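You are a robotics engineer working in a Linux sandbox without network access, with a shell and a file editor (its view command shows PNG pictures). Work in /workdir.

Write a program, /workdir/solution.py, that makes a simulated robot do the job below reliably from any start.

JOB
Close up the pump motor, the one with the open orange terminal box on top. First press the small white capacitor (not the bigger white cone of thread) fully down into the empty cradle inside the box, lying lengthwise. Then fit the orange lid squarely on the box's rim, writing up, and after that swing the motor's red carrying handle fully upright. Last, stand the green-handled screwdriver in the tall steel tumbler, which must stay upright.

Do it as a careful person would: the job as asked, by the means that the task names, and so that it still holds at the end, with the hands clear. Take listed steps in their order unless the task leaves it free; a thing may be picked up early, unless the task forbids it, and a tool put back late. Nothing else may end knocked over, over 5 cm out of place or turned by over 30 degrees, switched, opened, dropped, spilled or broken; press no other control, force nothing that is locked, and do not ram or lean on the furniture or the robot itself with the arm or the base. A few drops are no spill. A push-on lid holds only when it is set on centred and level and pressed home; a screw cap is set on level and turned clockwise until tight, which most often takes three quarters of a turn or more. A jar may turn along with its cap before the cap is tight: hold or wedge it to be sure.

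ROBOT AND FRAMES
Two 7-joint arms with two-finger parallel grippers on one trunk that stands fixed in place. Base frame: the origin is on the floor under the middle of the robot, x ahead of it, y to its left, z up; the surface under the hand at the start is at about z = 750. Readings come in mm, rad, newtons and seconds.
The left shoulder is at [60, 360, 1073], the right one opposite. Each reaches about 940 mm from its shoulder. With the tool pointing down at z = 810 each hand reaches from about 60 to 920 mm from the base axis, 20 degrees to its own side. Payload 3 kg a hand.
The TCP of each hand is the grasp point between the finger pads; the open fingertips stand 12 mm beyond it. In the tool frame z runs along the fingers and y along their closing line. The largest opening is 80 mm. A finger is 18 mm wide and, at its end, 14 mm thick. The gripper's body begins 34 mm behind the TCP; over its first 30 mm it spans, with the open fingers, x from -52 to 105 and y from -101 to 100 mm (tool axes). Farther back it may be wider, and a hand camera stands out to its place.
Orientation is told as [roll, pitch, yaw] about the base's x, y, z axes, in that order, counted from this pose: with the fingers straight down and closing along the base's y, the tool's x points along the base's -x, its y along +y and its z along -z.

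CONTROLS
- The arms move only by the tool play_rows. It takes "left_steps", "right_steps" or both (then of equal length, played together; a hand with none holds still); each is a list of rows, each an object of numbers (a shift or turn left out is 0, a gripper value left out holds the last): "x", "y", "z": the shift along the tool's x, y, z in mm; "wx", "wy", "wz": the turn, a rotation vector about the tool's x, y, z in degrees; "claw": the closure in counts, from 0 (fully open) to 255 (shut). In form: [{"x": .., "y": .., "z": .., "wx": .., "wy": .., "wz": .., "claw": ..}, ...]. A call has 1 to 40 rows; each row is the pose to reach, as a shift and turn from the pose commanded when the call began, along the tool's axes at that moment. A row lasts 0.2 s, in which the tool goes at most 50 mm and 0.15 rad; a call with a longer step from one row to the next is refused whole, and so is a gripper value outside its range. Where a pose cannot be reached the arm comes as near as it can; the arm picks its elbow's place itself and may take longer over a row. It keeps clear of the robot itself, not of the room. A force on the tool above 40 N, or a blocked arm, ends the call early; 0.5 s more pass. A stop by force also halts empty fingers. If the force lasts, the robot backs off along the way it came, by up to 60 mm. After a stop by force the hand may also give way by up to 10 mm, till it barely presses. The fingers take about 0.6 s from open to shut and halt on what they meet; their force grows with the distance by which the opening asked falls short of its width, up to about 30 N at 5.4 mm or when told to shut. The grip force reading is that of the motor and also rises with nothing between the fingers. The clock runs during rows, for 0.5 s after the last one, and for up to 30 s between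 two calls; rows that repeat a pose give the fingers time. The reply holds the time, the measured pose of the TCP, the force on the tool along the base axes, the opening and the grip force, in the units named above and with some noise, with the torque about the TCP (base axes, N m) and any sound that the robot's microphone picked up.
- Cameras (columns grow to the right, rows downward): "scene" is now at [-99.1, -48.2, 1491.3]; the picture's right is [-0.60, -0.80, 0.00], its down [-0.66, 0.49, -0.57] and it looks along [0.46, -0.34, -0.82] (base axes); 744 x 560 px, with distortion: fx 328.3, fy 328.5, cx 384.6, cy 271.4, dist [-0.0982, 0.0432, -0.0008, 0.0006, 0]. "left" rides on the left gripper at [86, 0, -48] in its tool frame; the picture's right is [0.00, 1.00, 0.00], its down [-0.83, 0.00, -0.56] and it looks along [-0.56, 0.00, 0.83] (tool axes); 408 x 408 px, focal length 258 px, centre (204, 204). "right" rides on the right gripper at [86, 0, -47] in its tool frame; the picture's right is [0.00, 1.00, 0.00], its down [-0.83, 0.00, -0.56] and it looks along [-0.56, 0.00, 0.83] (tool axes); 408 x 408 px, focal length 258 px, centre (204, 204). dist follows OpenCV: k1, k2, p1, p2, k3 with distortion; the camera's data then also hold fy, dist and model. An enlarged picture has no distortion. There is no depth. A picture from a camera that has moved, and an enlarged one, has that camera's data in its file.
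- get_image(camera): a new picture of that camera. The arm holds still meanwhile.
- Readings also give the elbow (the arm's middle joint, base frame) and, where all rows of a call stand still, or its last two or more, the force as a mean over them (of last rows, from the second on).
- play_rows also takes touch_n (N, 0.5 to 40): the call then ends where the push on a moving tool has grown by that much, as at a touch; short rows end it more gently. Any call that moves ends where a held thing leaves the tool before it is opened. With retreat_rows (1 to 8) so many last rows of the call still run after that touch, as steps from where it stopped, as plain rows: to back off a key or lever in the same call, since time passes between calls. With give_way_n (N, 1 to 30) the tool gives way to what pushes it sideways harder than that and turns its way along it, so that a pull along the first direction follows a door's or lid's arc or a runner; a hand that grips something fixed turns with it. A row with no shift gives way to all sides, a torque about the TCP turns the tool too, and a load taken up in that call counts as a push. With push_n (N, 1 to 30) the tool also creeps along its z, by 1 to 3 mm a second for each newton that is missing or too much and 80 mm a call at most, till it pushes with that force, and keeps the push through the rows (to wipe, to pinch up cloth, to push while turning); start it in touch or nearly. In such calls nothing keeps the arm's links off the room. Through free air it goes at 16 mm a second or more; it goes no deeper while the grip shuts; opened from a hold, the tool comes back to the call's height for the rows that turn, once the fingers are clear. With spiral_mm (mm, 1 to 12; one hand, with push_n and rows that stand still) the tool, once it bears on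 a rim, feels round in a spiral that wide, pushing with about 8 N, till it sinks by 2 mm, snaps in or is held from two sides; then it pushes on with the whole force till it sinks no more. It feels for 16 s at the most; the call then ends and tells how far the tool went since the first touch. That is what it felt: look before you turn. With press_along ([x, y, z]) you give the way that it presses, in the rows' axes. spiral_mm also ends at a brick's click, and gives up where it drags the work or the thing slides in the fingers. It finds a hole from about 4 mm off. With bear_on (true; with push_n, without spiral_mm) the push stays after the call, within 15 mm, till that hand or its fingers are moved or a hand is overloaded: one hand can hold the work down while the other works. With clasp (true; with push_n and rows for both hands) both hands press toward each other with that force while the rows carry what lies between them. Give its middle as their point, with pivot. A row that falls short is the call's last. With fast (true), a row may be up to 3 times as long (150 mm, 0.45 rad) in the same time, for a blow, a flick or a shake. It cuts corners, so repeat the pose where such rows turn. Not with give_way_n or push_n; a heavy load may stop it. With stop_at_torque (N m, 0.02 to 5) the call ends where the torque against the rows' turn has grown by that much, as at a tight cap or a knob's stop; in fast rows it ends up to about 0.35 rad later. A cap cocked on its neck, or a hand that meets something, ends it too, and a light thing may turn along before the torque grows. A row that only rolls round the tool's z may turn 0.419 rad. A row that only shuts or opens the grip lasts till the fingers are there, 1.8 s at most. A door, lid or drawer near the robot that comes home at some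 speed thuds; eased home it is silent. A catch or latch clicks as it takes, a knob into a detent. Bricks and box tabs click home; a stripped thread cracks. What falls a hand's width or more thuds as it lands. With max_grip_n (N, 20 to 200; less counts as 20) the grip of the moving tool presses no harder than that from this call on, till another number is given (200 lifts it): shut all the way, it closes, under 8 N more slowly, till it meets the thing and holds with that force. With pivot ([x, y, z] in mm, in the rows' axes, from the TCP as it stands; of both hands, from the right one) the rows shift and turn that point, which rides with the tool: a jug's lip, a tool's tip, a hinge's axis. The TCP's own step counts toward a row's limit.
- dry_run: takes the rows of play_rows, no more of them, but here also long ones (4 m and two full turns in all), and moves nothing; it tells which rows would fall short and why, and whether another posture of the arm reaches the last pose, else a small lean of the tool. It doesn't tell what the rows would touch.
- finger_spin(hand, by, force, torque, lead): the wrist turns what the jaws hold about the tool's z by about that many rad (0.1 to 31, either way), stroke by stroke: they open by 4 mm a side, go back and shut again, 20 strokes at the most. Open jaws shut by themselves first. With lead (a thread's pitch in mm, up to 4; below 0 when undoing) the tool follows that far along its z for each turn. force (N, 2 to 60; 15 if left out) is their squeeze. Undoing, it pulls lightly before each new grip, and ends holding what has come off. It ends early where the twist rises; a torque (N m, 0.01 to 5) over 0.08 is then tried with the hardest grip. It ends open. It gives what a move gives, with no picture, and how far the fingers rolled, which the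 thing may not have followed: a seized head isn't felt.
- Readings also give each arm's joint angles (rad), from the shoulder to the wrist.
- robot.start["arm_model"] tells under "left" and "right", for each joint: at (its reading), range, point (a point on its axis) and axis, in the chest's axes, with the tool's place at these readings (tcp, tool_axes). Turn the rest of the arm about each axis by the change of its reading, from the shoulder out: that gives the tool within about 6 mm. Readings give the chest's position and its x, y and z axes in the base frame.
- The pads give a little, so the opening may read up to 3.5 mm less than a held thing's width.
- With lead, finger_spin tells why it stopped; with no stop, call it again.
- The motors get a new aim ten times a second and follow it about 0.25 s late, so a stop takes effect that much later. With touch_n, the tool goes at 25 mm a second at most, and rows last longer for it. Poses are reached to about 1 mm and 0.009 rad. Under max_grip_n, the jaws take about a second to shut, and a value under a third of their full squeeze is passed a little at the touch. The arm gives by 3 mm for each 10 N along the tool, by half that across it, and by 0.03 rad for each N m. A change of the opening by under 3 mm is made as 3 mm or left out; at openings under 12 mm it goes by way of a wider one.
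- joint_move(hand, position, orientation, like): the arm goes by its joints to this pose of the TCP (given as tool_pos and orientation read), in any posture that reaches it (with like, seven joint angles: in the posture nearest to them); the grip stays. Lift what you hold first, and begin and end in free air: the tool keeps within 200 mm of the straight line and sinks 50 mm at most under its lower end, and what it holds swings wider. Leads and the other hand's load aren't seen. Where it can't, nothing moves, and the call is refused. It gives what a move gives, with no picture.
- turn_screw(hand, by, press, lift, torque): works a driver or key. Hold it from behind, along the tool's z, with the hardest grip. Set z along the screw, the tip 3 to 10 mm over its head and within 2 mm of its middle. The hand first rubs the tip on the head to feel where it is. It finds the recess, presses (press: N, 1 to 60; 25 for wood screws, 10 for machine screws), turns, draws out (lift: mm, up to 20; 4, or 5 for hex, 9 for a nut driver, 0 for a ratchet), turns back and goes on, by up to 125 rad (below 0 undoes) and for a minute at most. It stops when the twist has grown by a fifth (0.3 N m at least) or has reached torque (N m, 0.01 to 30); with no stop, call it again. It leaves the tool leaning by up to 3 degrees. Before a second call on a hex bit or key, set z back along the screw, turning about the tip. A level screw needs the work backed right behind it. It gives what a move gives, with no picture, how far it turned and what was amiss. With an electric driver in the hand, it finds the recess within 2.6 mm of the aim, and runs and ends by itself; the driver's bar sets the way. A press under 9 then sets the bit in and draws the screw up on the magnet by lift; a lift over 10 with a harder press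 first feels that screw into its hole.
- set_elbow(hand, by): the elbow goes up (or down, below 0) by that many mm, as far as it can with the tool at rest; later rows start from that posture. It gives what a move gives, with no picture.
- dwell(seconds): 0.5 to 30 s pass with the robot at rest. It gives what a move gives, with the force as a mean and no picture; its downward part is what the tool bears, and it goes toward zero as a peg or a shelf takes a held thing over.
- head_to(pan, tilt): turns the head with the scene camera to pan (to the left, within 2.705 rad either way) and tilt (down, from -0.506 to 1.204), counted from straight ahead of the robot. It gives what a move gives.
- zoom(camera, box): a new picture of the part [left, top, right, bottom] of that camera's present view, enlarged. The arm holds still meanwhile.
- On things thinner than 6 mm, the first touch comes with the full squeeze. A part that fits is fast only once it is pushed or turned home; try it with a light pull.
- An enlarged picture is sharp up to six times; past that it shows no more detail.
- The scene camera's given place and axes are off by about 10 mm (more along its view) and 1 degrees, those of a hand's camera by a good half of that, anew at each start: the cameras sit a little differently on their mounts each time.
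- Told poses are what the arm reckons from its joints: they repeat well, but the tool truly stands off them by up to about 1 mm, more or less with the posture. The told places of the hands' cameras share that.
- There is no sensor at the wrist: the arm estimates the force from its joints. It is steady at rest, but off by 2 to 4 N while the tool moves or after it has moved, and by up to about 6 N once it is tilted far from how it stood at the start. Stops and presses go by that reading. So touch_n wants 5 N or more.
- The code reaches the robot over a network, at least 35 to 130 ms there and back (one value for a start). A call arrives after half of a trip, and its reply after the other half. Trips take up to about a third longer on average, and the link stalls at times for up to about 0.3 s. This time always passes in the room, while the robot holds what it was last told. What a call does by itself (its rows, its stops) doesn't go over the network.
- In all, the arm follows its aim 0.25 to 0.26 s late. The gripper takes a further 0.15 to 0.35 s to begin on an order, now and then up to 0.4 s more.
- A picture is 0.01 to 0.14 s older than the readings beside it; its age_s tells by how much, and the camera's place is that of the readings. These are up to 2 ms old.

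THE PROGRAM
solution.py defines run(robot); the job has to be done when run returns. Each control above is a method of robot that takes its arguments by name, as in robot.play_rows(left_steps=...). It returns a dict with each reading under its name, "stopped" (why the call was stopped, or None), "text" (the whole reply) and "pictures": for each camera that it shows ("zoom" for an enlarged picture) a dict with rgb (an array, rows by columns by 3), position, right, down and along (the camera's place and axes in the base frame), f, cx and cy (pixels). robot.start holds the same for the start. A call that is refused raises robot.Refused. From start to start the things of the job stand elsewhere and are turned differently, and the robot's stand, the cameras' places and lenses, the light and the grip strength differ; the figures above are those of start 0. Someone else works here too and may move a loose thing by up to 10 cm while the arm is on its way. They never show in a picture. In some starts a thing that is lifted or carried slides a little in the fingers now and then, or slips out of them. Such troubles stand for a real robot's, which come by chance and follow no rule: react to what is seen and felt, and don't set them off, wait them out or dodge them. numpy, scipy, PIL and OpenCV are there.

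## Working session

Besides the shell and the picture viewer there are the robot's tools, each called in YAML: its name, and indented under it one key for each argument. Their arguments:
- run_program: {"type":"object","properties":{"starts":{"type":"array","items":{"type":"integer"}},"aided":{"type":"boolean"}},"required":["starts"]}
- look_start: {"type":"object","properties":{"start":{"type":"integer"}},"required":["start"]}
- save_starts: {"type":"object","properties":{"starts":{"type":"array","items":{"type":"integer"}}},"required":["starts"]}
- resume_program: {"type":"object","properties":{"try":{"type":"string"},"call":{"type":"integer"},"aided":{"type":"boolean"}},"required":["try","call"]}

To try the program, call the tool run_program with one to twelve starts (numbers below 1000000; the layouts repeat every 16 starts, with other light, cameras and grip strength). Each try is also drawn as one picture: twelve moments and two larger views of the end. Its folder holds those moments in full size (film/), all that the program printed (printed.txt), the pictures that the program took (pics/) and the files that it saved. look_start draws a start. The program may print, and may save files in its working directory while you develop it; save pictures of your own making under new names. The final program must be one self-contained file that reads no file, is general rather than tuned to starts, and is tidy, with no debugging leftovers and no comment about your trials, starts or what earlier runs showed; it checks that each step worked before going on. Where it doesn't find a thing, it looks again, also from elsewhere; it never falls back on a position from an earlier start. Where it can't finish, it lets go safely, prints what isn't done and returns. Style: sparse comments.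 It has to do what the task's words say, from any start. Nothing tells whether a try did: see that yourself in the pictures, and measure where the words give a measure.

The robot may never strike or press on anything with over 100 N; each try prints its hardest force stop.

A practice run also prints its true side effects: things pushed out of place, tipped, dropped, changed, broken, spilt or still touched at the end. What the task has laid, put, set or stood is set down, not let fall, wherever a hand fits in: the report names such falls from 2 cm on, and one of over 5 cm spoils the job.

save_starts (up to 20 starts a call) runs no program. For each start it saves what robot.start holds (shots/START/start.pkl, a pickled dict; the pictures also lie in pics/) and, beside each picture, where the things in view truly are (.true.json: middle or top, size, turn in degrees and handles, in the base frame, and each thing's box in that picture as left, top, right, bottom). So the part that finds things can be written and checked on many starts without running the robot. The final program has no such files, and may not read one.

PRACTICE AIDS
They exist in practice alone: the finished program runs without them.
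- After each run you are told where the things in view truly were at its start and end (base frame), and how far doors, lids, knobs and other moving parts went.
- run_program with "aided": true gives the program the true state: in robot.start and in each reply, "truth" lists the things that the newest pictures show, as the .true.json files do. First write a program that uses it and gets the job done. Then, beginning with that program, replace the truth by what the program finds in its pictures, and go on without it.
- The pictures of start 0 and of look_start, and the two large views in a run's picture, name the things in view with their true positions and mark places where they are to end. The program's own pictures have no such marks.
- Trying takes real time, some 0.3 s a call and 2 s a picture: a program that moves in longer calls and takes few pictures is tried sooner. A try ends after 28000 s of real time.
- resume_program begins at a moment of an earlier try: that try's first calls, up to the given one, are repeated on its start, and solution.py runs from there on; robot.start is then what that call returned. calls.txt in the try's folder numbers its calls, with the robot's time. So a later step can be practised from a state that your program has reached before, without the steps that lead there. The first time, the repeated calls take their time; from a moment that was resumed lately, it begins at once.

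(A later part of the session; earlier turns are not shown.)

```bash
cd /workdir; cat src/p1*.py src/p2*.py
```

```text
"""Close up the pump motor: capacitor, lid, handle; then stand the screwdriver in the tumbler."""
import collections
import itertools
import math

import cv2
import numpy as np
from scipy.optimize import least_squares
from scipy.spatial.transform import Rotation

TABLE = 750.0
RIM = TABLE + 152
CRUISE = RIM + 105
EX, EY, UP = np.eye(3)
DOWN = np.diag([-1.0, 1.0, -1.0])
CAMERA_AT = np.array([86.0, 0.0, -48.0])
CAMERA_ALONG = np.array([-0.5623, 0.0, 0.827])
CAMERA_TILT = 34.2


class Failed(Exception):
    pass


class Dropped(Failed):
    pass


# ---------------------------------------------------------------- geometry

def norm(v):
    return float(np.linalg.norm(v))


def unit(v):
    return v / norm(v)


def cross_matrix(a):
    return np.array([[0, -a[2], a[1]], [a[2], 0, -a[0]], [-a[1], a[0], 0]])


def from_rotvec(w):
    angle = norm(w)
    if angle < 1e-6:
        return np.eye(3) + cross_matrix(w)
    k = cross_matrix(w / angle)
    return np.eye(3) + math.sin(angle) * k + (1 - math.cos(angle)) * k @ k


def to_rotvec(R):
    v = np.array([R[2, 1] - R[1, 2], R[0, 2] - R[2, 0], R[1, 0] - R[0, 1]]) / 2
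    sine, cosine = norm(v), (np.trace(R) - 1) / 2
    if sine < 1e-4:
        return v if cosine > 0 else Rotation.from_matrix(R).as_rotvec()
    return v * math.atan2(sine, cosine) / sine


def turn(axis, degrees):
    return from_rotvec(math.radians(degrees) * np.asarray(axis, float))


def heading(degrees):
    return turn(UP, degrees)[:, 0]


def bearing(v):
    return math.degrees(math.atan2(v[1], v[0]))


def wrap(degrees, period=360):
    return (degrees + period / 2) % period - period / 2


def tool(yaw, pitch=0.0, roll=0.0):
    """Tool axes. The camera sits opposite the heading; a positive pitch points the fingers toward it."""
    return turn(UP, yaw) @ turn(EX, roll) @ turn(EY, pitch) @ DOWN


def swing_twist(R):
    axis = np.cross(-UP, R[:, 2])
    swing = axis * math.atan2(norm(axis), -R[2, 2]) / max(norm(axis), 1e-9)
    return swing, bearing(-from_rotvec(-swing) @ R[:, 0])


def densify(start, poses, step, angle=0.12):
    path = []
    for (p0, R0), (p1, R1) in zip([start] + poses, poses):
        w = to_rotvec(R0.T @ R1)
        n = max(1, math.ceil(max(norm(p1 - p0) / step, norm(w) / angle)))
        path += [(p0 + (p1 - p0) * i / n, R0 @ from_rotvec(w * i / n)) for i in range(1, n + 1)]
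    return path


def lattice(xs, ys, zs):
    return np.array(list(itertools.product(xs, ys, zs)), float)


# The hand as blocks (low and high corner) in the tool frame: body, sensor block, camera, wrist.
BODY = np.array([[[-17, -92, -60], [17, 92, -36]], [[-22, -101, -112], [22, 101, -48]],
                 [[-53, -19, -82], [0, 19, -44]], [[20, -6, -100], [85, 6, -65]], [[76, -15, -80], [110, 15, -47]],
                 [[-46, -46, -240], [46, 46, -106]], [[-30, -92, -155], [30, 92, -106]]], float)
BODY_CORNERS = np.vstack([lattice(*block.T) for block in BODY])


def finger_blocks(width):
    half = width / 2
    one = np.array([[[-9, half, -3], [9, half + 14, 12]], [[-11, half + 4, -36], [11, half + 28, -14]]])
    return np.vstack([one, np.sort(one * [1, -1, 1], axis=1)])


def fingertip_depth(R, width):
    """How far the lowest corner of the fingers lies under the TCP."""
    return -float((lattice([-9, 9], [-width / 2 - 14, width / 2 + 14], [12]) @ R[2]).min())


def clearance(p, R, width, cloud):
    """The least gap between the hand and a cloud of points or the bench. Fingers may come 8 mm closer."""
    gap = min(p[2] + (BODY_CORNERS @ R[2]).min() - TABLE - 6, 30)
    q = (cloud - p) @ R
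    q = q[(np.abs(q - [28, 0, -114]) < [112, 131, 156]).all(1)]
    for blocks, grace in ((BODY, 0), (finger_blocks(width), 8)):
        for low, high in blocks:
            d = np.maximum(low - q, q - high)
            gap = (np.linalg.norm(np.maximum(d, 0), axis=1) + np.minimum(d.max(1), 0) + grace).min(initial=gap)
    return float(gap)


def block_cloud(low, high):
    counts = np.ceil((np.array(high) - low) / 7).astype(int) + 1
    points = lattice(*[np.linspace(a, b, n) for a, b, n in zip(low, high, counts)])
    return points[((points == low) | (points == high)).any(1)]


def drum_cloud(radius, start, end):
    """Surface points of a cylinder round the x axis."""
    def ring(x, r):
        angles = np.linspace(0, 2 * math.pi, int(r) + 4, endpoint=False)
        return np.c_[np.full(len(angles), x), r * np.cos(angles), r * np.sin(angles)]

    return np.vstack([ring(x, radius) for x in np.arange(start, end, 8)]
                     + [ring(x, r) for x in (start, end) for r in np.arange(radius, 0, -9)])


# ---------------------------------------------------------------- arms

class Chain:
    """Kinematics of one arm."""

    def __init__(self, start, side):
        model, chest = start['arm_model'][side], np.array(start['chest position'])
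        self.zero = np.array(model['at'])
        self.low, self.high = np.array(model['range']).T + [[0.1], [-0.1]]
        self.low[3], self.low[5] = 0.56, -0.3
        self.points = np.array(model['point']) + chest
        self.axes = np.array([unit(np.array(a)) for a in model['axis']])
        self.tcp = np.array(model['tcp']) + chest
        self.R = Rotation.from_matrix(np.array(model['tool_axes']).T).as_matrix()

    def forward(self, q):
        R, t = np.eye(3), np.zeros(3)
        points, axes = np.empty((7, 3)), np.empty((7, 3))
        for i in range(7):
            points[i], axes[i] = R @ self.points[i] + t, R @ self.axes[i]
            R = R @ from_rotvec(self.axes[i] * (q[i] - self.zero[i]))
            t = points[i] - R @ self.points[i]
        return R @ self.tcp + t, R @ self.R, points, axes

    def inverse(self, p, R, q, rounds=25):
        for _ in range(rounds):
            x, Q, points, axes = self.forward(q)
            error = np.r_[(p - x) / 300, to_rotvec(R @ Q.T)]
            size = norm(error)
            if size < 2e-3:
                return q
            error *= min(1, 0.4 / size)
            J = np.vstack([np.cross(axes, x - points).T / 300, axes.T])
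            for _ in range(2):
                step = J.T @ np.linalg.solve(J @ J.T + (2e-4 + 0.02 * min(size, 0.4)) * np.eye(6), error)
                out = (q + step < self.low) | (q + step > self.high)
                if not out.any():
                    break
                part = np.where(out, np.clip(q + step, self.low, self.high) - q, 0)
                error, q = error - J @ part, q + part
                J[:, out] = 0
            q = np.clip(q + step, self.low, self.high)
        return None

    def follow(self, q, start, poses):
        """The joint angles at the end of a path, or None where the arm can't follow it."""
        for p, R in densify(start, poses, 70, 0.3):
            new = self.inverse(p, R, q)
            if new is None or np.abs(new - q).max() > 0.9:
                return None
            q = new
        return q

    def links(self, q):
        """Centres and radii of balls that cover forearm and wrist."""
        p, R, points, axes = self.forward(q)
        forearm = np.linspace(points[4], points[3], 7)
        plates = [forearm[:3] + side * axes[5] for side in (70, -70)]
        return np.vstack([forearm, p - 207 * R[:, 2]] + plates), np.r_[[58] * 8, [42] * 6]


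class Arm:
    def __init__(self, robot, side, state):
        self.robot, self.side, self.state = robot, side, state
        self.chain = Chain(robot.start, side)
        self.shoulder = self.chain.points[0]
        self.aim = self.pose
        self.doubt = np.diag([0.3] * 3 + [1e-5] * 3)
        self.load = None
        self.carried = np.zeros((1, 3))
        self.mount = None

    def reading(self, name):
        return np.array(self.state[f'{self.side}_{name}'], float)

    @property
    def pose(self):
        return self.reading('tool_pos'), Rotation.from_euler('xyz', self.reading('orientation')).as_matrix() @ DOWN

    @property
    def joints(self):
        return self.reading('joint angles')

    @property
    def opening(self):
        return float(self.reading('opening'))

    def rows(self, path):
        p0, R0 = self.aim
        return [dict(zip(('x', 'y', 'z', 'wx', 'wy', 'wz'),
                         map(float, np.r_[R0.T @ (p - p0), np.degrees(to_rotvec(R0.T @ R))]))) for p, R in path]

    def track(self, path, stopped, yielding):
        """Rows count from the commanded pose, which is not reported: filter it from the readings."""
        p, R = self.pose
        start, self.aim = self.aim, path[-1]
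        noise = np.diag([0.4] * 3 + [2e-5] * 3)
        if stopped:
            self.aim = min(densify(start, path, 0.3, 0.002),
                           key=lambda a: norm(a[0] - p) + 60 * norm(to_rotvec(a[1].T @ R)))
        F = np.eye(6)
        F[:3, 3:] = -cross_matrix(self.aim[0] - start[0])
        self.doubt = F @ self.doubt @ F.T + noise * (1.0 if stopped or yielding else 0.02)
        miss = np.r_[p - self.aim[0], to_rotvec(R @ self.aim[1].T)]
        if yielding or norm(miss[:3]) > 5 or norm(miss[3:]) > 0.04:
            self.aim, self.doubt = (p, R), noise * 4
        elif norm(self.reading('force')) < 7:
            gain = self.doubt @ np.linalg.inv(self.doubt + noise)
            change = gain @ miss
            self.aim = self.aim[0] + change[:3], from_rotvec(change[3:]) @ self.aim[1]
            self.doubt = self.doubt - gain @ self.doubt

    def play(self, poses, step=35, angle=0.12, width=None, **options):
        """Go through the poses on straight lines. True if a touch or a force ended the move."""
        path = densify(self.aim, poses, step, angle)
        while path:
            count = min(len(path), 40)
            while norm(to_rotvec(self.aim[1].T @ path[count - 1][1])) > 2.6:
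                count -= 1
            part, path = path[:count], path[count:]
            rows = self.rows(part)
            if width is not None:
                rows = [dict(row, claw=int(np.clip(round(255 * (1 - width / 80)), 0, 255))) for row in rows]
            reply = self.robot.play_rows(**{f'{self.side}_steps': rows}, **options)
            self.state.update(reply)
            self.track(part, reply['stopped'], 'push_n' in options)
            if self.load and self.opening < self.load - 6:
                self.load = None
                raise Dropped('it slipped out of the fingers')
            if reply['stopped']:
                return True
        return False

    def move(self, p, R=None, **options):
        return self.play([(np.array(p, float), self.aim[1] if R is None else R)], **options)

    def shift(self, by, **options):
        return self.move(self.aim[0] + by, **options)

    def feel(self, p, R=None, touch=6, step=3):
        return self.move(p, R, step=step, touch_n=touch)

    def set_width(self, width):
        self.load, self.carried = None, np.zeros((1, 3))
        self.move(self.aim[0], width=width)

    def slack(self, p, R):
        """How much farther the arm could stretch at this pose."""
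        q = (self.shoulder - p) @ R
        return 716 - math.hypot(math.hypot(q[0], q[1]) - 88, q[2] + 207)

    def routes(self, start, goal, carried):
        """Ways from pose to pose above everything on the bench, with the wrist turning either way."""
        def raised(p, R):
            lowest = p[2] + min((np.vstack([BODY_CORNERS, carried]) @ R[2]).min(), -15)
            p = p + UP * max(0, CRUISE - 15 - lowest)
            return p + heading(bearing(self.shoulder - p)) * max(0, 4 - self.slack(p, R)), R

        (p0, R0), (p1, R1) = raised(*start), raised(*goal)
        (s0, yaw0), (s1, yaw1) = swing_twist(R0), swing_twist(R1)
        short = wrap(yaw1 - yaw0)
        for twist in (short, short - math.copysign(360, short)):
            n = 1 + int(max(abs(twist) / 35, norm(s1 - s0) / 0.4))
            middle = [raised(p0 + (p1 - p0) * t, from_rotvec(s0 + (s1 - s0) * t) @ tool(yaw0 + twist * t))
                      for t in np.arange(1, n) / n]
            yield [(p0, R0)] + middle + [(p1, R1), goal]

    def plan(self, legs, carried=None):
        """The route to the first leg and each leg's last joint angles, or None if out of reach."""
        if min(self.slack(*pose) for leg in legs for pose in leg) < 0:
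            return None
        q, here, first, postures = self.joints, self.aim, None, []
        for leg in legs:
            for route in self.routes(here, leg[0], carried if first and carried is not None else self.carried):
                end = self.chain.follow(q, here, route + leg[1:])
                if end is not None:
                    break
            else:
                return None
            q, here, first = end, leg[-1], first or route
            postures.append(q)
        return first, postures

    def travel(self, p, R, step=35, width=None):
        plan = self.plan([[(p, R)]])
        if plan is None:
            raise Failed(f'the {self.side} arm finds no way')
        route = plan[0]
        if norm((p - self.aim[0])[:2]) < 5 and norm(to_rotvec(self.aim[1].T @ R)) < 0.05:
            route = []
        if self.play(route + [(p, R)], step=step, width=width):
            raise Failed(f'the {self.side} arm was stopped on its way')
        if norm(self.pose[0] - p) > 2.5:
            self.move(p, R, step=10)
        if norm(self.pose[0] - p) > 4 or norm(to_rotvec(self.pose[1].T @ R)) > 0.04:
            raise Failed(f'the {self.side} arm falls short')

    def park(self):
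        side = math.copysign(1, self.shoulder[1])
        p = np.array([330, 640 * side, CRUISE + 130])
        if norm(self.aim[0] - p) > 10:
            self.travel(p, tool(0), step=45)


# ---------------------------------------------------------------- the motor

HANDLE_PIVOT, HANDLE_RADIUS, HANDLE_FOLDED = 19.0, 80.0, 110.0


class Motor:
    """Frame at the middle of the box's rim: u toward the pump, v toward the terminal block and the handle."""

    def __init__(self, centre, yaw):
        self.place(centre, yaw)
        self.lid_on = False
        self.handle = HANDLE_FOLDED

    def place(self, centre, yaw):
        self.centre, self.yaw = np.array(centre, float), yaw
        self.axes = turn(UP, yaw)
        self.u, self.v = self.axes[:, 0], self.axes[:, 1]

    def at(self, u, v, z=0.0):
        return self.centre + self.axes @ np.array([u, v, z], float)

    def bar(self, angle, u=0.0):
        a = math.radians(angle)
        return self.at(u, HANDLE_RADIUS * math.sin(a), HANDLE_RADIUS * math.cos(a) - HANDLE_PIVOT)

    def covers(self, points):
        return (np.abs((points - self.centre) @ self.axes)[:, :2] < [72, 58]).all(1)

    def cloud(self, handle=True):
        drums = np.vstack([drum_cloud(68, -68, 68), drum_cloud(57, -90, -68), drum_cloud(46, 68, 120)]) - 90 * UP
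        parts = [drums[drums[:, 2] > -130], block_cloud([-55, -43, -40], [55, 43, 3 * self.lid_on]),
                 block_cloud([-12, 42, -30], [12, 60, -5])]
        if self.lid_on:
            parts += [block_cloud([-39, -41, 3], [39, 41, 24]), block_cloud([-53, -27, 3], [53, 27, 24])]
        if handle:
            parts.append(block_cloud([-66, -7, 0], [66, 7, HANDLE_RADIUS + 5]) @ turn(EX, self.handle) - HANDLE_PIVOT * UP)
        return self.centre + np.vstack(parts) @ self.axes.T
```

```bash
cd /workdir; cat src/p3*.py src/p4*.py src/p5*.py
```

```text
# ---------------------------------------------------------------- pictures

def read_pixels(image, pixels):
    pixels = np.clip(pixels, -1e4, 1e4).astype(np.float32)
    values = cv2.remap(image, pixels if pixels.ndim == 3 else pixels[None], None, cv2.INTER_LINEAR,
                       borderMode=cv2.BORDER_REPLICATE)
    return values if pixels.ndim == 3 else values[0]


class Picture:
    def __init__(self, data, tool_axes=None, mount=None):
        self.data, self.tool_axes = data, tool_axes
        self.rgb = np.asarray(data['rgb'], np.float32)
        self.focal = np.array([data['f'], data.get('fy') or data['f']], float)
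        self.middle = np.array([data['cx'], data['cy']], float)
        self.position, self.axes = self.placed(mount)

    def placed(self, mount):
        position = np.array(self.data['position'], float)
        axes = np.array([self.data[k] for k in ('right', 'down', 'along')], float).T
        if mount is None:
            return position, axes
        return position + self.tool_axes @ mount[:3], from_rotvec(self.tool_axes @ np.radians(mount[3:])) @ axes

    def project(self, points, mount=None):
        position, axes = (self.position, self.axes) if mount is None else self.placed(mount)
        q = (points - position) @ axes
        xy = q[..., :2] / np.maximum(q[..., 2:], 1e-3)
        if self.data.get('dist') is not None:
            k1, k2 = self.data['dist'][:2]
            r2 = np.minimum((xy ** 2).sum(-1, keepdims=True), 4)
            xy = xy * (1 + k1 * r2 + k2 * r2 ** 2)
        return self.middle + self.focal * xy

    def on_plane(self, pixels, z):
        xy = (np.asarray(pixels, float) - self.middle) / self.focal
        rays = xy @ self.axes[:, :2].T + self.axes[:, 2]
        return self.position + rays * (z - self.position[2]) / rays[..., 2:]

    def covers(self, points, margin=0):
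        pixels = self.project(points)
        return ((pixels >= margin) & (pixels <= np.array(self.rgb.shape[1::-1]) - 1 - margin)).all(-1)

    def sample(self, points, image=None):
        return read_pixels(self.rgb if image is None else image, self.project(points))


class Plan:
    """A level grid on which pictures are laid out as seen from straight above."""

    def __init__(self, centre, half, cell, yaw=0.0):
        self.centre, self.cell, self.axes = np.array(centre, float), cell, turn(UP, yaw)
        self.count = int(half / cell)
        steps = np.arange(2 * self.count + 1)
        self.points = self.at(np.stack(np.meshgrid(steps, steps), -1))

    def at(self, cells):
        return self.centre + (np.asarray(cells, float) - self.count) * self.cell @ self.axes[:, :2].T


def peaks(response, radius, most):
    """Local maxima as (column, row, value), refined to a fraction of a cell."""
    size = 2 * radius + 1
    top = (response == cv2.dilate(response, np.ones((size, size), np.uint8))) & (response > 0)
    top[[0, -1]] = top[:, [0, -1]] = False
    rows, columns = np.nonzero(top)

    def vertex(a, b, c):
        return (a - c) / min(2 * (a - 2 * b + c), -1e-9)

    order = np.argsort(-response[rows, columns])[:most]
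    return np.array([(j + vertex(*response[i, j - 1:j + 2]), i + vertex(*response[i - 1:i + 2, j]), response[i, j])
                     for i, j in zip(rows[order], columns[order])]).reshape(-1, 3)


def stereo_heights(first, second, grid):
    """Heights over the bench in the grid's cells, NaN where unseen, from two pictures taken at one level."""
    base = second.position - first.position
    plan = Plan(grid.centre, grid.count * grid.cell + 60, 1.2, bearing(base))
    pair = [np.pad((255 * (picture.sample(plan.points) / 255) ** 0.6).astype(np.uint8), ((0, 0), (64, 32), (0, 0)))
            for picture in (first, second)]
    matcher = cv2.StereoSGBM_create(-32, 80, 5, P1=600, P2=3600, disp12MaxDiff=1, uniquenessRatio=12,
                                    speckleWindowSize=100, speckleRange=1, mode=cv2.STEREO_SGBM_MODE_HH)
    shift = matcher.compute(*pair)[:, 64:-32] / 16 * plan.cell
    matched, shift = shift > -38, np.maximum(shift, 0)
    points = plan.points + (first.position - plan.points) * (shift / (shift + norm(base[:2])))[..., None]
    points = points[matched & first.covers(points) & second.covers(points)]
    cells = np.round((points - grid.centre)[:, :2] / grid.cell).astype(int) + grid.count
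    inside = ((cells >= 0) & (cells <= 2 * grid.count)).all(1)
    cells, size = tuple(cells[inside].T[::-1]), grid.points.shape[:2]
    total, count = np.zeros(size), np.zeros(size)
    np.add.at(total, cells, points[inside, 2] - TABLE)
    np.add.at(count, cells, 1)
    return np.where(count >= 5, total / np.maximum(count, 1), np.nan)


def clutter_cloud(pictures, centre):
    """What stands on the bench round a point, as columns of points."""
    grid = Plan([centre[0], centre[1], TABLE], 200, 5)
    heights = np.fmin(*[stereo_heights(pictures[0], other, grid) for other in pictures[1:]])
    heights = cv2.medianBlur(np.nan_to_num(heights).clip(0, 180).astype(np.uint8), 3).astype(float)
    return np.vstack([grid.points[heights > depth + 16] + (heights[heights > depth + 16, None] - depth) * UP
                      for depth in range(0, 170, 20)])


# ---------------------------------------------------------------- box and lid: four screw holes

HOLES = np.array([[1, 1, 0], [-1, 1, 0], [-1, -1, 0], [1, -1, 0]]) * [46.5, 34.5, 0]
LID_FLANGE, LID_TOP, LID_LIP = 6.0, 27.0, 3.0


def ramp(x, low, high):
    return np.clip((x - low) / (high - low), 0, 1)


def hue_saturation(rgb):
    hsv = cv2.cvtColor(rgb + 2, cv2.COLOR_RGB2HSV)
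    return wrap(hsv[..., 0]), hsv[..., 1], hsv[..., 2]


def warm(rgb):
    hue, saturation, value = hue_saturation(rgb)
    return ramp(saturation, 0.42, 0.62) * ramp(-np.abs(hue - 7), -28, -20) * ramp(value, 35, 55)


def hole_spots(picture, centre, half):
    plan = Plan(centre, half, 0.4)
    rgb = picture.sample(plan.points)
    red = np.log(rgb[..., 0] + 15)
    both = np.dstack([red, red - np.log(rgb[..., 1] + 15)])
    y, x = np.mgrid[-11:12, -11:12] * plan.cell
    radius, angle = np.hypot(x, y), np.arctan2(y, x)

    def mean(image, kernel):
        return cv2.filter2D(image, -1, (kernel / kernel.sum()).astype(np.float32))

    ring = ramp(radius, 2.1, 2.5) * ramp(-radius, -4.1, -3.7)
    core = mean(red, ramp(-radius, -2.2, -1.8))
    sectors = np.array([mean(both, ring * (np.cos(angle - a) > 0.7)) for a in np.arange(6) * math.pi / 3])
    around, tint = sectors[..., 0], sectors[..., 1].min(0)
    response = (0.6 * around.mean(0) + 0.4 * around.min(0) - core) * ramp(tint, 0.08, 0.25) * (around.min(0) > core)
    found = peaks(response, 5, 40)
    found = found[found[:, 2] > 0.06]
    return plan.at(found[:, :2]), np.minimum(found[:, 2], 0.6)


def hole_pattern(picture, centre, half, slack=0.06):
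    """The four holes of box or lid near a point: (middle, yaw, pixels), a missing hole as NaN; or None."""
    spots, strength = hole_spots(picture, centre, half)
    z, model = spots[:, 0] + 1j * spots[:, 1], HOLES[:, 0] + 1j * HOLES[:, 1]
    best, best_score = None, 0
    for i, j in itertools.permutations(range(len(z)), 2):
        factor = (z[i] - z[j]) / (model[0] - model[1])
        if abs(abs(factor) - 1) > slack:
            continue
        misses = np.abs(z[i] + (model - model[0]) * factor - z[:, None])
        nearest, miss = misses.argmin(0), misses.min(0)
        seen = miss < 1.2 + 25 * slack
        score = ((0.25 + strength[nearest]) * (1 - miss / 6))[seen].sum()
        if seen.sum() >= 3 and score > best_score:
            best, best_score = (nearest, seen), score
    if best is None:
        return None
    nearest, seen = best
    factor, middle = np.linalg.lstsq(np.c_[model, np.ones(4)][seen], z[nearest][seen], rcond=None)[0]
    pixels = np.where(seen[:, None], picture.project(spots[nearest]), np.nan)
    return np.array([middle.real, middle.imag, centre[2]]), math.degrees(np.angle(factor)), pixels


def facing(pattern, yaw):
    """The same pattern, numbered from the end that points nearest to yaw."""
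    middle, own, pixels = pattern
    return pattern if abs(wrap(own - yaw)) < 90 else (middle, wrap(own + 180), np.roll(pixels, 2, 0))


def hole_errors(picture, pixels, middle, axes, mount=None):
    scale = norm(picture.position - middle) / picture.focal[0]
    return np.nan_to_num(picture.project(middle + HOLES @ axes.T, mount) - pixels).ravel() * scale


def calibrate(views, middle, yaw):
    """Mount errors of the hand cameras and the place of the box, from (camera number, picture, pixels)."""
    def errors(x):
        parts = []
        for n, picture, pixels in views:
            e = hole_errors(picture, pixels, x[12:15], turn(UP, x[15]), x[6 * n:6 * n + 6]).reshape(4, 2)
            parts += [(e - e.mean(0)).ravel() / 0.12, e.mean(0) / 0.3]
        return np.concatenate(parts + [x[:12] / np.tile([6, 6, 6, 0.5, 0.5, 0.5], 2), [(x[14] - RIM) / 0.5]])

    fit = least_squares(errors, np.r_[np.zeros(12), middle, yaw], loss='soft_l1', f_scale=2)
    return fit.x[:12].reshape(2, 6), fit.x[12:15], fit.x[15], np.abs(fit.fun[:-13]).reshape(-1, 10).max(1)


# ---------------------------------------------------------------- loose things

Thing = collections.namedtuple('Thing', 'centre yaw')
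CAPACITOR_RADIUS, CAPACITOR_HALF, CAPACITOR_BLADES = 15.5, 29.0, 6.0
GRIP_RADIUS, DRIVER_TIP, DRIVER_BUTT, DRIVER_AXIS = 12.0, 136.0, 34.0, 10.5
TUMBLER_RADIUS, TUMBLER_HEIGHT, TUMBLER_FLOOR = 37.0, 114.0, 7.0


def turned_body(profile, sides):
    angles = np.arange(sides) * 2 * math.pi / sides
    return np.array([[x, r * math.cos(a), r * math.sin(a)] for x, r in profile for a in angles])


CAPACITOR_BODY = turned_body([(-29, 14), (-27, 16), (27.5, 16), (29, 14.5)], 24)
DRIVER_BODY = turned_body([(-34, 8.5), (-26, 12), (24, 12), (46, 10.5), (52, 5)], 12)
LID_BODY = np.vstack([lattice([-55, 55], [-43, 43], [LID_LIP, LID_FLANGE]), lattice([-53, 53], [-27, 27], [LID_TOP]),
                      lattice([-39, 39], [-41, 41], [LID_TOP])])


def paleness(rgb):
    return np.sqrt(rgb.min(-1) + 10) / 6


def greenness(rgb):
    return ramp((rgb[..., 1] - np.maximum(rgb[..., 0], rgb[..., 2])) / (rgb[..., 1] + 12), 0.02, 0.3)


def redness(rgb):
    return np.log((rgb[..., 0] + 25) / (rgb[..., 2] + 25)) + 0.5 * np.log(rgb[..., 0] + 25)


def bar_spots(picture, image, plan, length, width, rim=7):
    """Places where the image is high in an oblong and low all round it: (score, thing), the best first."""
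    image = picture.sample(plan.points, cv2.GaussianBlur(image, (0, 0), 1.0))
    n = int((math.hypot(length, width) / 2 + 2 * rim) / plan.cell)
    y, x = np.mgrid[-n:n + 1, -n:n + 1] * plan.cell
    yaws, responses = np.arange(0, 180, 10), []
    for angle in np.radians(yaws):
        a, b = x * math.cos(angle) + y * math.sin(angle), y * math.cos(angle) - x * math.sin(angle)
        over_a, over_b = np.abs(a) - length / 2, np.abs(b) - width / 2
        ends, sides = (np.abs(over_a - rim) < rim * 0.6) & (over_b < 0), (np.abs(over_b - rim) < rim * 0.6) & (over_a < 0)
        inside, *around = [cv2.filter2D(image, -1, (k / k.sum()).astype(np.float32), borderType=cv2.BORDER_REPLICATE)
                           for k in ((over_a < 0) & (over_b < 0), ends & (a > 0), ends & (a < 0),
                                     sides & (b > 0), sides & (b < 0))]
        responses.append(inside - 0.6 * np.mean(around, 0) - 0.4 * np.max(around, 0))
    best, which = np.max(responses, 0) * picture.covers(plan.points, 8), np.argmax(responses, 0)
    return [(score, Thing(plan.at([j, i]), float(yaws[which[round(i), round(j)]])))
            for j, i, score in peaks(best, int(width * 0.7 / plan.cell), 6)]


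def fit_outline(picture, image, body, place, x, reaches=(7, 3.5, 2), prior=(0.02, 0.02, 0.02, 2)):
    """Move a convex body, posed by place(x), till its outline lies where the image falls off.

    Blur may grow or shrink the outline a little. Gives x and the share of the outline that was found.
    """
    x = start = np.r_[x, 0.0]
    prior = np.array(prior)
    for reach in reaches:
        p, R = place(x)
        scale = picture.focal[0] / norm(picture.position - p)
        pixels = picture.project(p + body @ R.T)
        hull = cv2.convexHull(pixels.astype(np.float32), returnPoints=False).ravel()
        lengths = np.r_[0, np.cumsum(np.linalg.norm(pixels[np.roll(hull, -1)] - pixels[hull], axis=1))]
        along = (np.arange(120) + 0.5) / 120 * lengths[-1]
        k = np.searchsorted(lengths, along) - 1
        a, b, t = hull[k], np.roll(hull, -1)[k], ((along - lengths[k]) / np.diff(lengths)[k])[:, None]
        own = body[a] * (1 - t) + body[b] * t
        normals = (pixels[b] - pixels[a])[:, ::-1] * [1, -1] / np.diff(lengths)[k][:, None]
        at, offsets = picture.project(p + own @ R.T), np.arange(-reach, reach + 0.01, 0.125)
        lines = at[:, None] + normals[:, None] * (offsets[:, None] + x[-1]) * scale
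        smooth, half = cv2.GaussianBlur(image, (0, 0), max(0.6, 0.3 * scale)), normals[:, None] * max(1, 0.6 * scale)
        fall = read_pixels(smooth, lines - half) - read_pixels(smooth, lines + half)
        best = (fall * (1 - 0.4 * (offsets / reach) ** 2)).argmax(1)
        strength, edge = fall[np.arange(120), best], lines[np.arange(120), best]
        weight = ramp(strength / max(np.percentile(strength, 70), 0.12), 0.2, 0.7) * picture.covers(p + own @ R.T, 2)

        def misses(x):
            p, R = place(x)
            return ((picture.project(p + own @ R.T) - edge) * normals).sum(1) / scale + x[-1]

        x = least_squares(lambda x: np.r_[weight * misses(x), (x - start) * prior], x,
                          loss='cauchy', f_scale=reach / 4).x
    return x[:-1], float((weight * (np.abs(misses(x)) < 1.0)).mean()) * (abs(x[-1]) < 2)


def fit_lying(picture, image, body, guess, **options):
    def place(x):
        return np.array([x[0], x[1], guess.centre[2]]), turn(UP, x[2])

    x, share = fit_outline(picture, image, body, place, [*guess.centre[:2], guess.yaw], **options)
    return Thing(place(x)[0], x[2]), share


def patch(thing, xs, ys, z=0.0):
    return thing.centre + lattice(xs, ys, [z]) @ turn(UP, thing.yaw).T


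def capacitor_spots(picture, centre, half, z=TABLE + CAPACITOR_RADIUS):
    return bar_spots(picture, paleness(picture.rgb), Plan([*centre[:2], z], half, 2.5), 58, 31)


def see_capacitor(picture, centre, half, z=TABLE + CAPACITOR_RADIUS):
    """The middle of its body and the heading of its blades, or None."""
    pale = paleness(picture.rgb)
    fits = [fit_lying(picture, pale, CAPACITOR_BODY, guess)
            for score, guess in capacitor_spots(picture, centre, half, z)[:3] if score > 0.25]
    for thing, share in sorted(fits, key=lambda fit: -fit[1]):
        rgb = picture.sample(patch(thing, np.arange(-26, 27), np.arange(-11, 12), 11))
        if share > 0.6 and np.median(hue_saturation(rgb[None])[1]) < 0.3:
            return max((thing, Thing(thing.centre, thing.yaw + 180)), key=lambda t: blade_evidence(picture, t, rgb))
    return None


def blade_evidence(picture, thing, body_rgb):
    white = np.percentile(body_rgb, 80, axis=0)
    xs, ys = np.arange(30, 35, 0.5), np.arange(-11, 11, 0.5)
    hue, saturation, value = hue_saturation(picture.sample(patch(thing, xs, ys))[None] / white.astype(np.float32) * 220)
    brass = ramp(-np.abs(hue - 38), -22, -12) * ramp(saturation, 0.3, 0.55) * ramp(value, 35, 70)
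    ink = picture.sample(patch(thing, np.arange(19, 26, 0.5), ys, 12)).max(-1) < 0.6 * white.max()
    return min(brass.mean(), 0.08) + 0.5 * min(ink.mean(), 0.08)


def lid_spots(picture, centre, half):
    image = warm(picture.rgb) * (0.5 + 0.5 * ramp(hue_saturation(picture.rgb)[0], 4, 14))
    return bar_spots(picture, image, Plan([*centre[:2], TABLE + 15], half, 4), 112, 88, rim=12)


def see_lid(picture, centre, half, foot=TABLE):
    """The middle of its foot and its heading, or None."""
    for score, guess in lid_spots(picture, centre, half)[:2] if foot == TABLE else [(1, Thing(centre, 0))]:
        pattern = score > 0.1 and hole_pattern(picture, [*guess.centre[:2], foot + LID_FLANGE], 85, 0.04)
        if pattern:
            return Thing(pattern[0] - LID_FLANGE * UP, pattern[1])
    return None


def driver_spots(picture, centre, half):
    return bar_spots(picture, greenness(picture.rgb), Plan([*centre[:2], TABLE + DRIVER_AXIS], half, 2.5), 84, 23)


def see_driver(picture, centre, half):
    """A point in the middle of the handle's thick part and the heading of the tip, or None."""
    green = greenness(picture.rgb)
    for score, guess in driver_spots(picture, centre, half)[:2]:
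        if score > 0.2:
            fits = [fit_lying(picture, green, DRIVER_BODY, Thing(guess.centre - 9 * heading(yaw), yaw))
                    for yaw in (guess.yaw, guess.yaw + 180)]
            thing, share = max(fits, key=lambda fit: fit[1] + neck_evidence(picture, green, fit[0]))
            if share > 0.45:
                return thing
    return None


def neck_evidence(picture, green, thing):
    def edges(x):
        return picture.sample(patch(thing, x + np.arange(-3, 4), [-11, -10.3, 10.3, 11]), green).mean()

    return edges(-17) - edges(35)


def box_spots(picture, centre, half):
    plan = Plan([*centre[:2], RIM - 15], half, 5)
    image = picture.sample(plan.points, cv2.GaussianBlur(warm(picture.rgb), (0, 0), 1.5)) * picture.covers(plan.points)
    return [(score, Thing(plan.at([j, i]) + 15 * UP, 0.0))
            for j, i, score in peaks(cv2.GaussianBlur(image, (0, 0), 9), 14, 5)]


def see_box(picture, centre, half):
    """The hole pattern of the open box, numbered so that the white terminal block lies toward v; or None."""
    pattern = hole_pattern(picture, [*centre[:2], RIM], half, 0.1)
    if pattern is None:
        return None

    def block(yaw):
        points = patch(Thing(pattern[0], yaw), np.arange(-26, 27, 2), np.arange(21, 32, 2), -18)
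        return paleness(picture.sample(points)).mean()

    return facing(pattern, max((pattern[1], pattern[1] + 180), key=block))


def handle_angle(picture, motor):
    """Where the crimson handle stands on its arc, or None."""
    hue, saturation, _ = hue_saturation(picture.rgb)
    blue = (picture.rgb[..., 2] + 4) / (picture.rgb[..., 1] + 4)
    crimson = ramp(blue, 0.75, 1.0) * ramp(saturation, 0.35, 0.55) * ramp(-np.abs(hue), -30, -20)
    bar = lattice(np.arange(-40, 41, 4), np.arange(-8, 8.1), [HANDLE_RADIUS])
    legs = lattice([-62, 62], np.arange(-8, 8.1), np.arange(40, 65, 4))
    own = np.vstack([bar, legs])
    weight = 1 - (own[:, 1] / 6.5) ** 2
    angles = np.arange(-10, HANDLE_FOLDED + 6)
    scores = [picture.sample(motor.centre + (own @ turn(EX, a) - HANDLE_PIVOT * UP) @ motor.axes.T, crimson) @ weight
              for a in angles]
    return float(angles[np.argmax(scores)]) if max(scores) > 0.3 * weight.sum() else None


def stands_in(pictures, tumbler):
    """Whether all pictures show the green handle at one place over the tumbler's rim."""
    foot = np.array([*tumbler.centre[:2], TABLE + TUMBLER_FLOOR])
    greens = [greenness(picture.rgb) for picture in pictures]
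    for way, lean, off in itertools.product(range(0, 360, 15), (10, 15, 20, 25), (0, 12, 22)):
        axis = turn(heading(way + 90), lean) @ UP
        points = foot - off * heading(way) + np.arange(128, 165, 4)[:, None] * axis
        if min(picture.sample(points, green).mean() for picture, green in zip(pictures, greens)) > 0.6:
            return True
    return False


def tumbler_spots(picture, centre, half):
    """Rings of the size of the tumbler's rim, at its height."""
    plan = Plan([*centre[:2], TABLE + TUMBLER_HEIGHT], half, 1.0)
    rgb = picture.sample(plan.points)
    light = cv2.GaussianBlur(np.log(rgb.mean(-1) + 15), (0, 0), 0.8)
    gx, gy = cv2.Sobel(light, -1, 1, 0) / 8, cv2.Sobel(light, -1, 0, 1) / 8
    size = np.hypot(gx, gy) + 1e-6
    strong = ramp(size, 0.012, 0.06) * picture.covers(plan.points) * ramp(-hue_saturation(rgb)[1], -0.6, -0.4)
    total = np.zeros_like(light)
    for angle in np.arange(24) * math.pi / 24:
        c, s = math.cos(angle), math.sin(angle)
        edge = cv2.dilate(strong * ramp(np.abs(gx * c + gy * s) / size, 0.9, 0.98), np.ones((2, 2), np.uint8))
        for r in (TUMBLER_RADIUS - 0.3, 0.3 - TUMBLER_RADIUS):
            total += cv2.warpAffine(edge, np.array([[1, 0, -r * c - 0.5], [0, 1, -r * s - 0.5]]), light.shape) / 48
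    return [(score, Thing(plan.at([j, i]), 0.0)) for j, i, score in peaks(cv2.GaussianBlur(total, (0, 0), 0.7), 20, 6)]


def see_tumbler(picture, centre, half, least=0.78):
    return next((thing for score, thing in tumbler_spots(picture, centre, half) if score > least), None)
```

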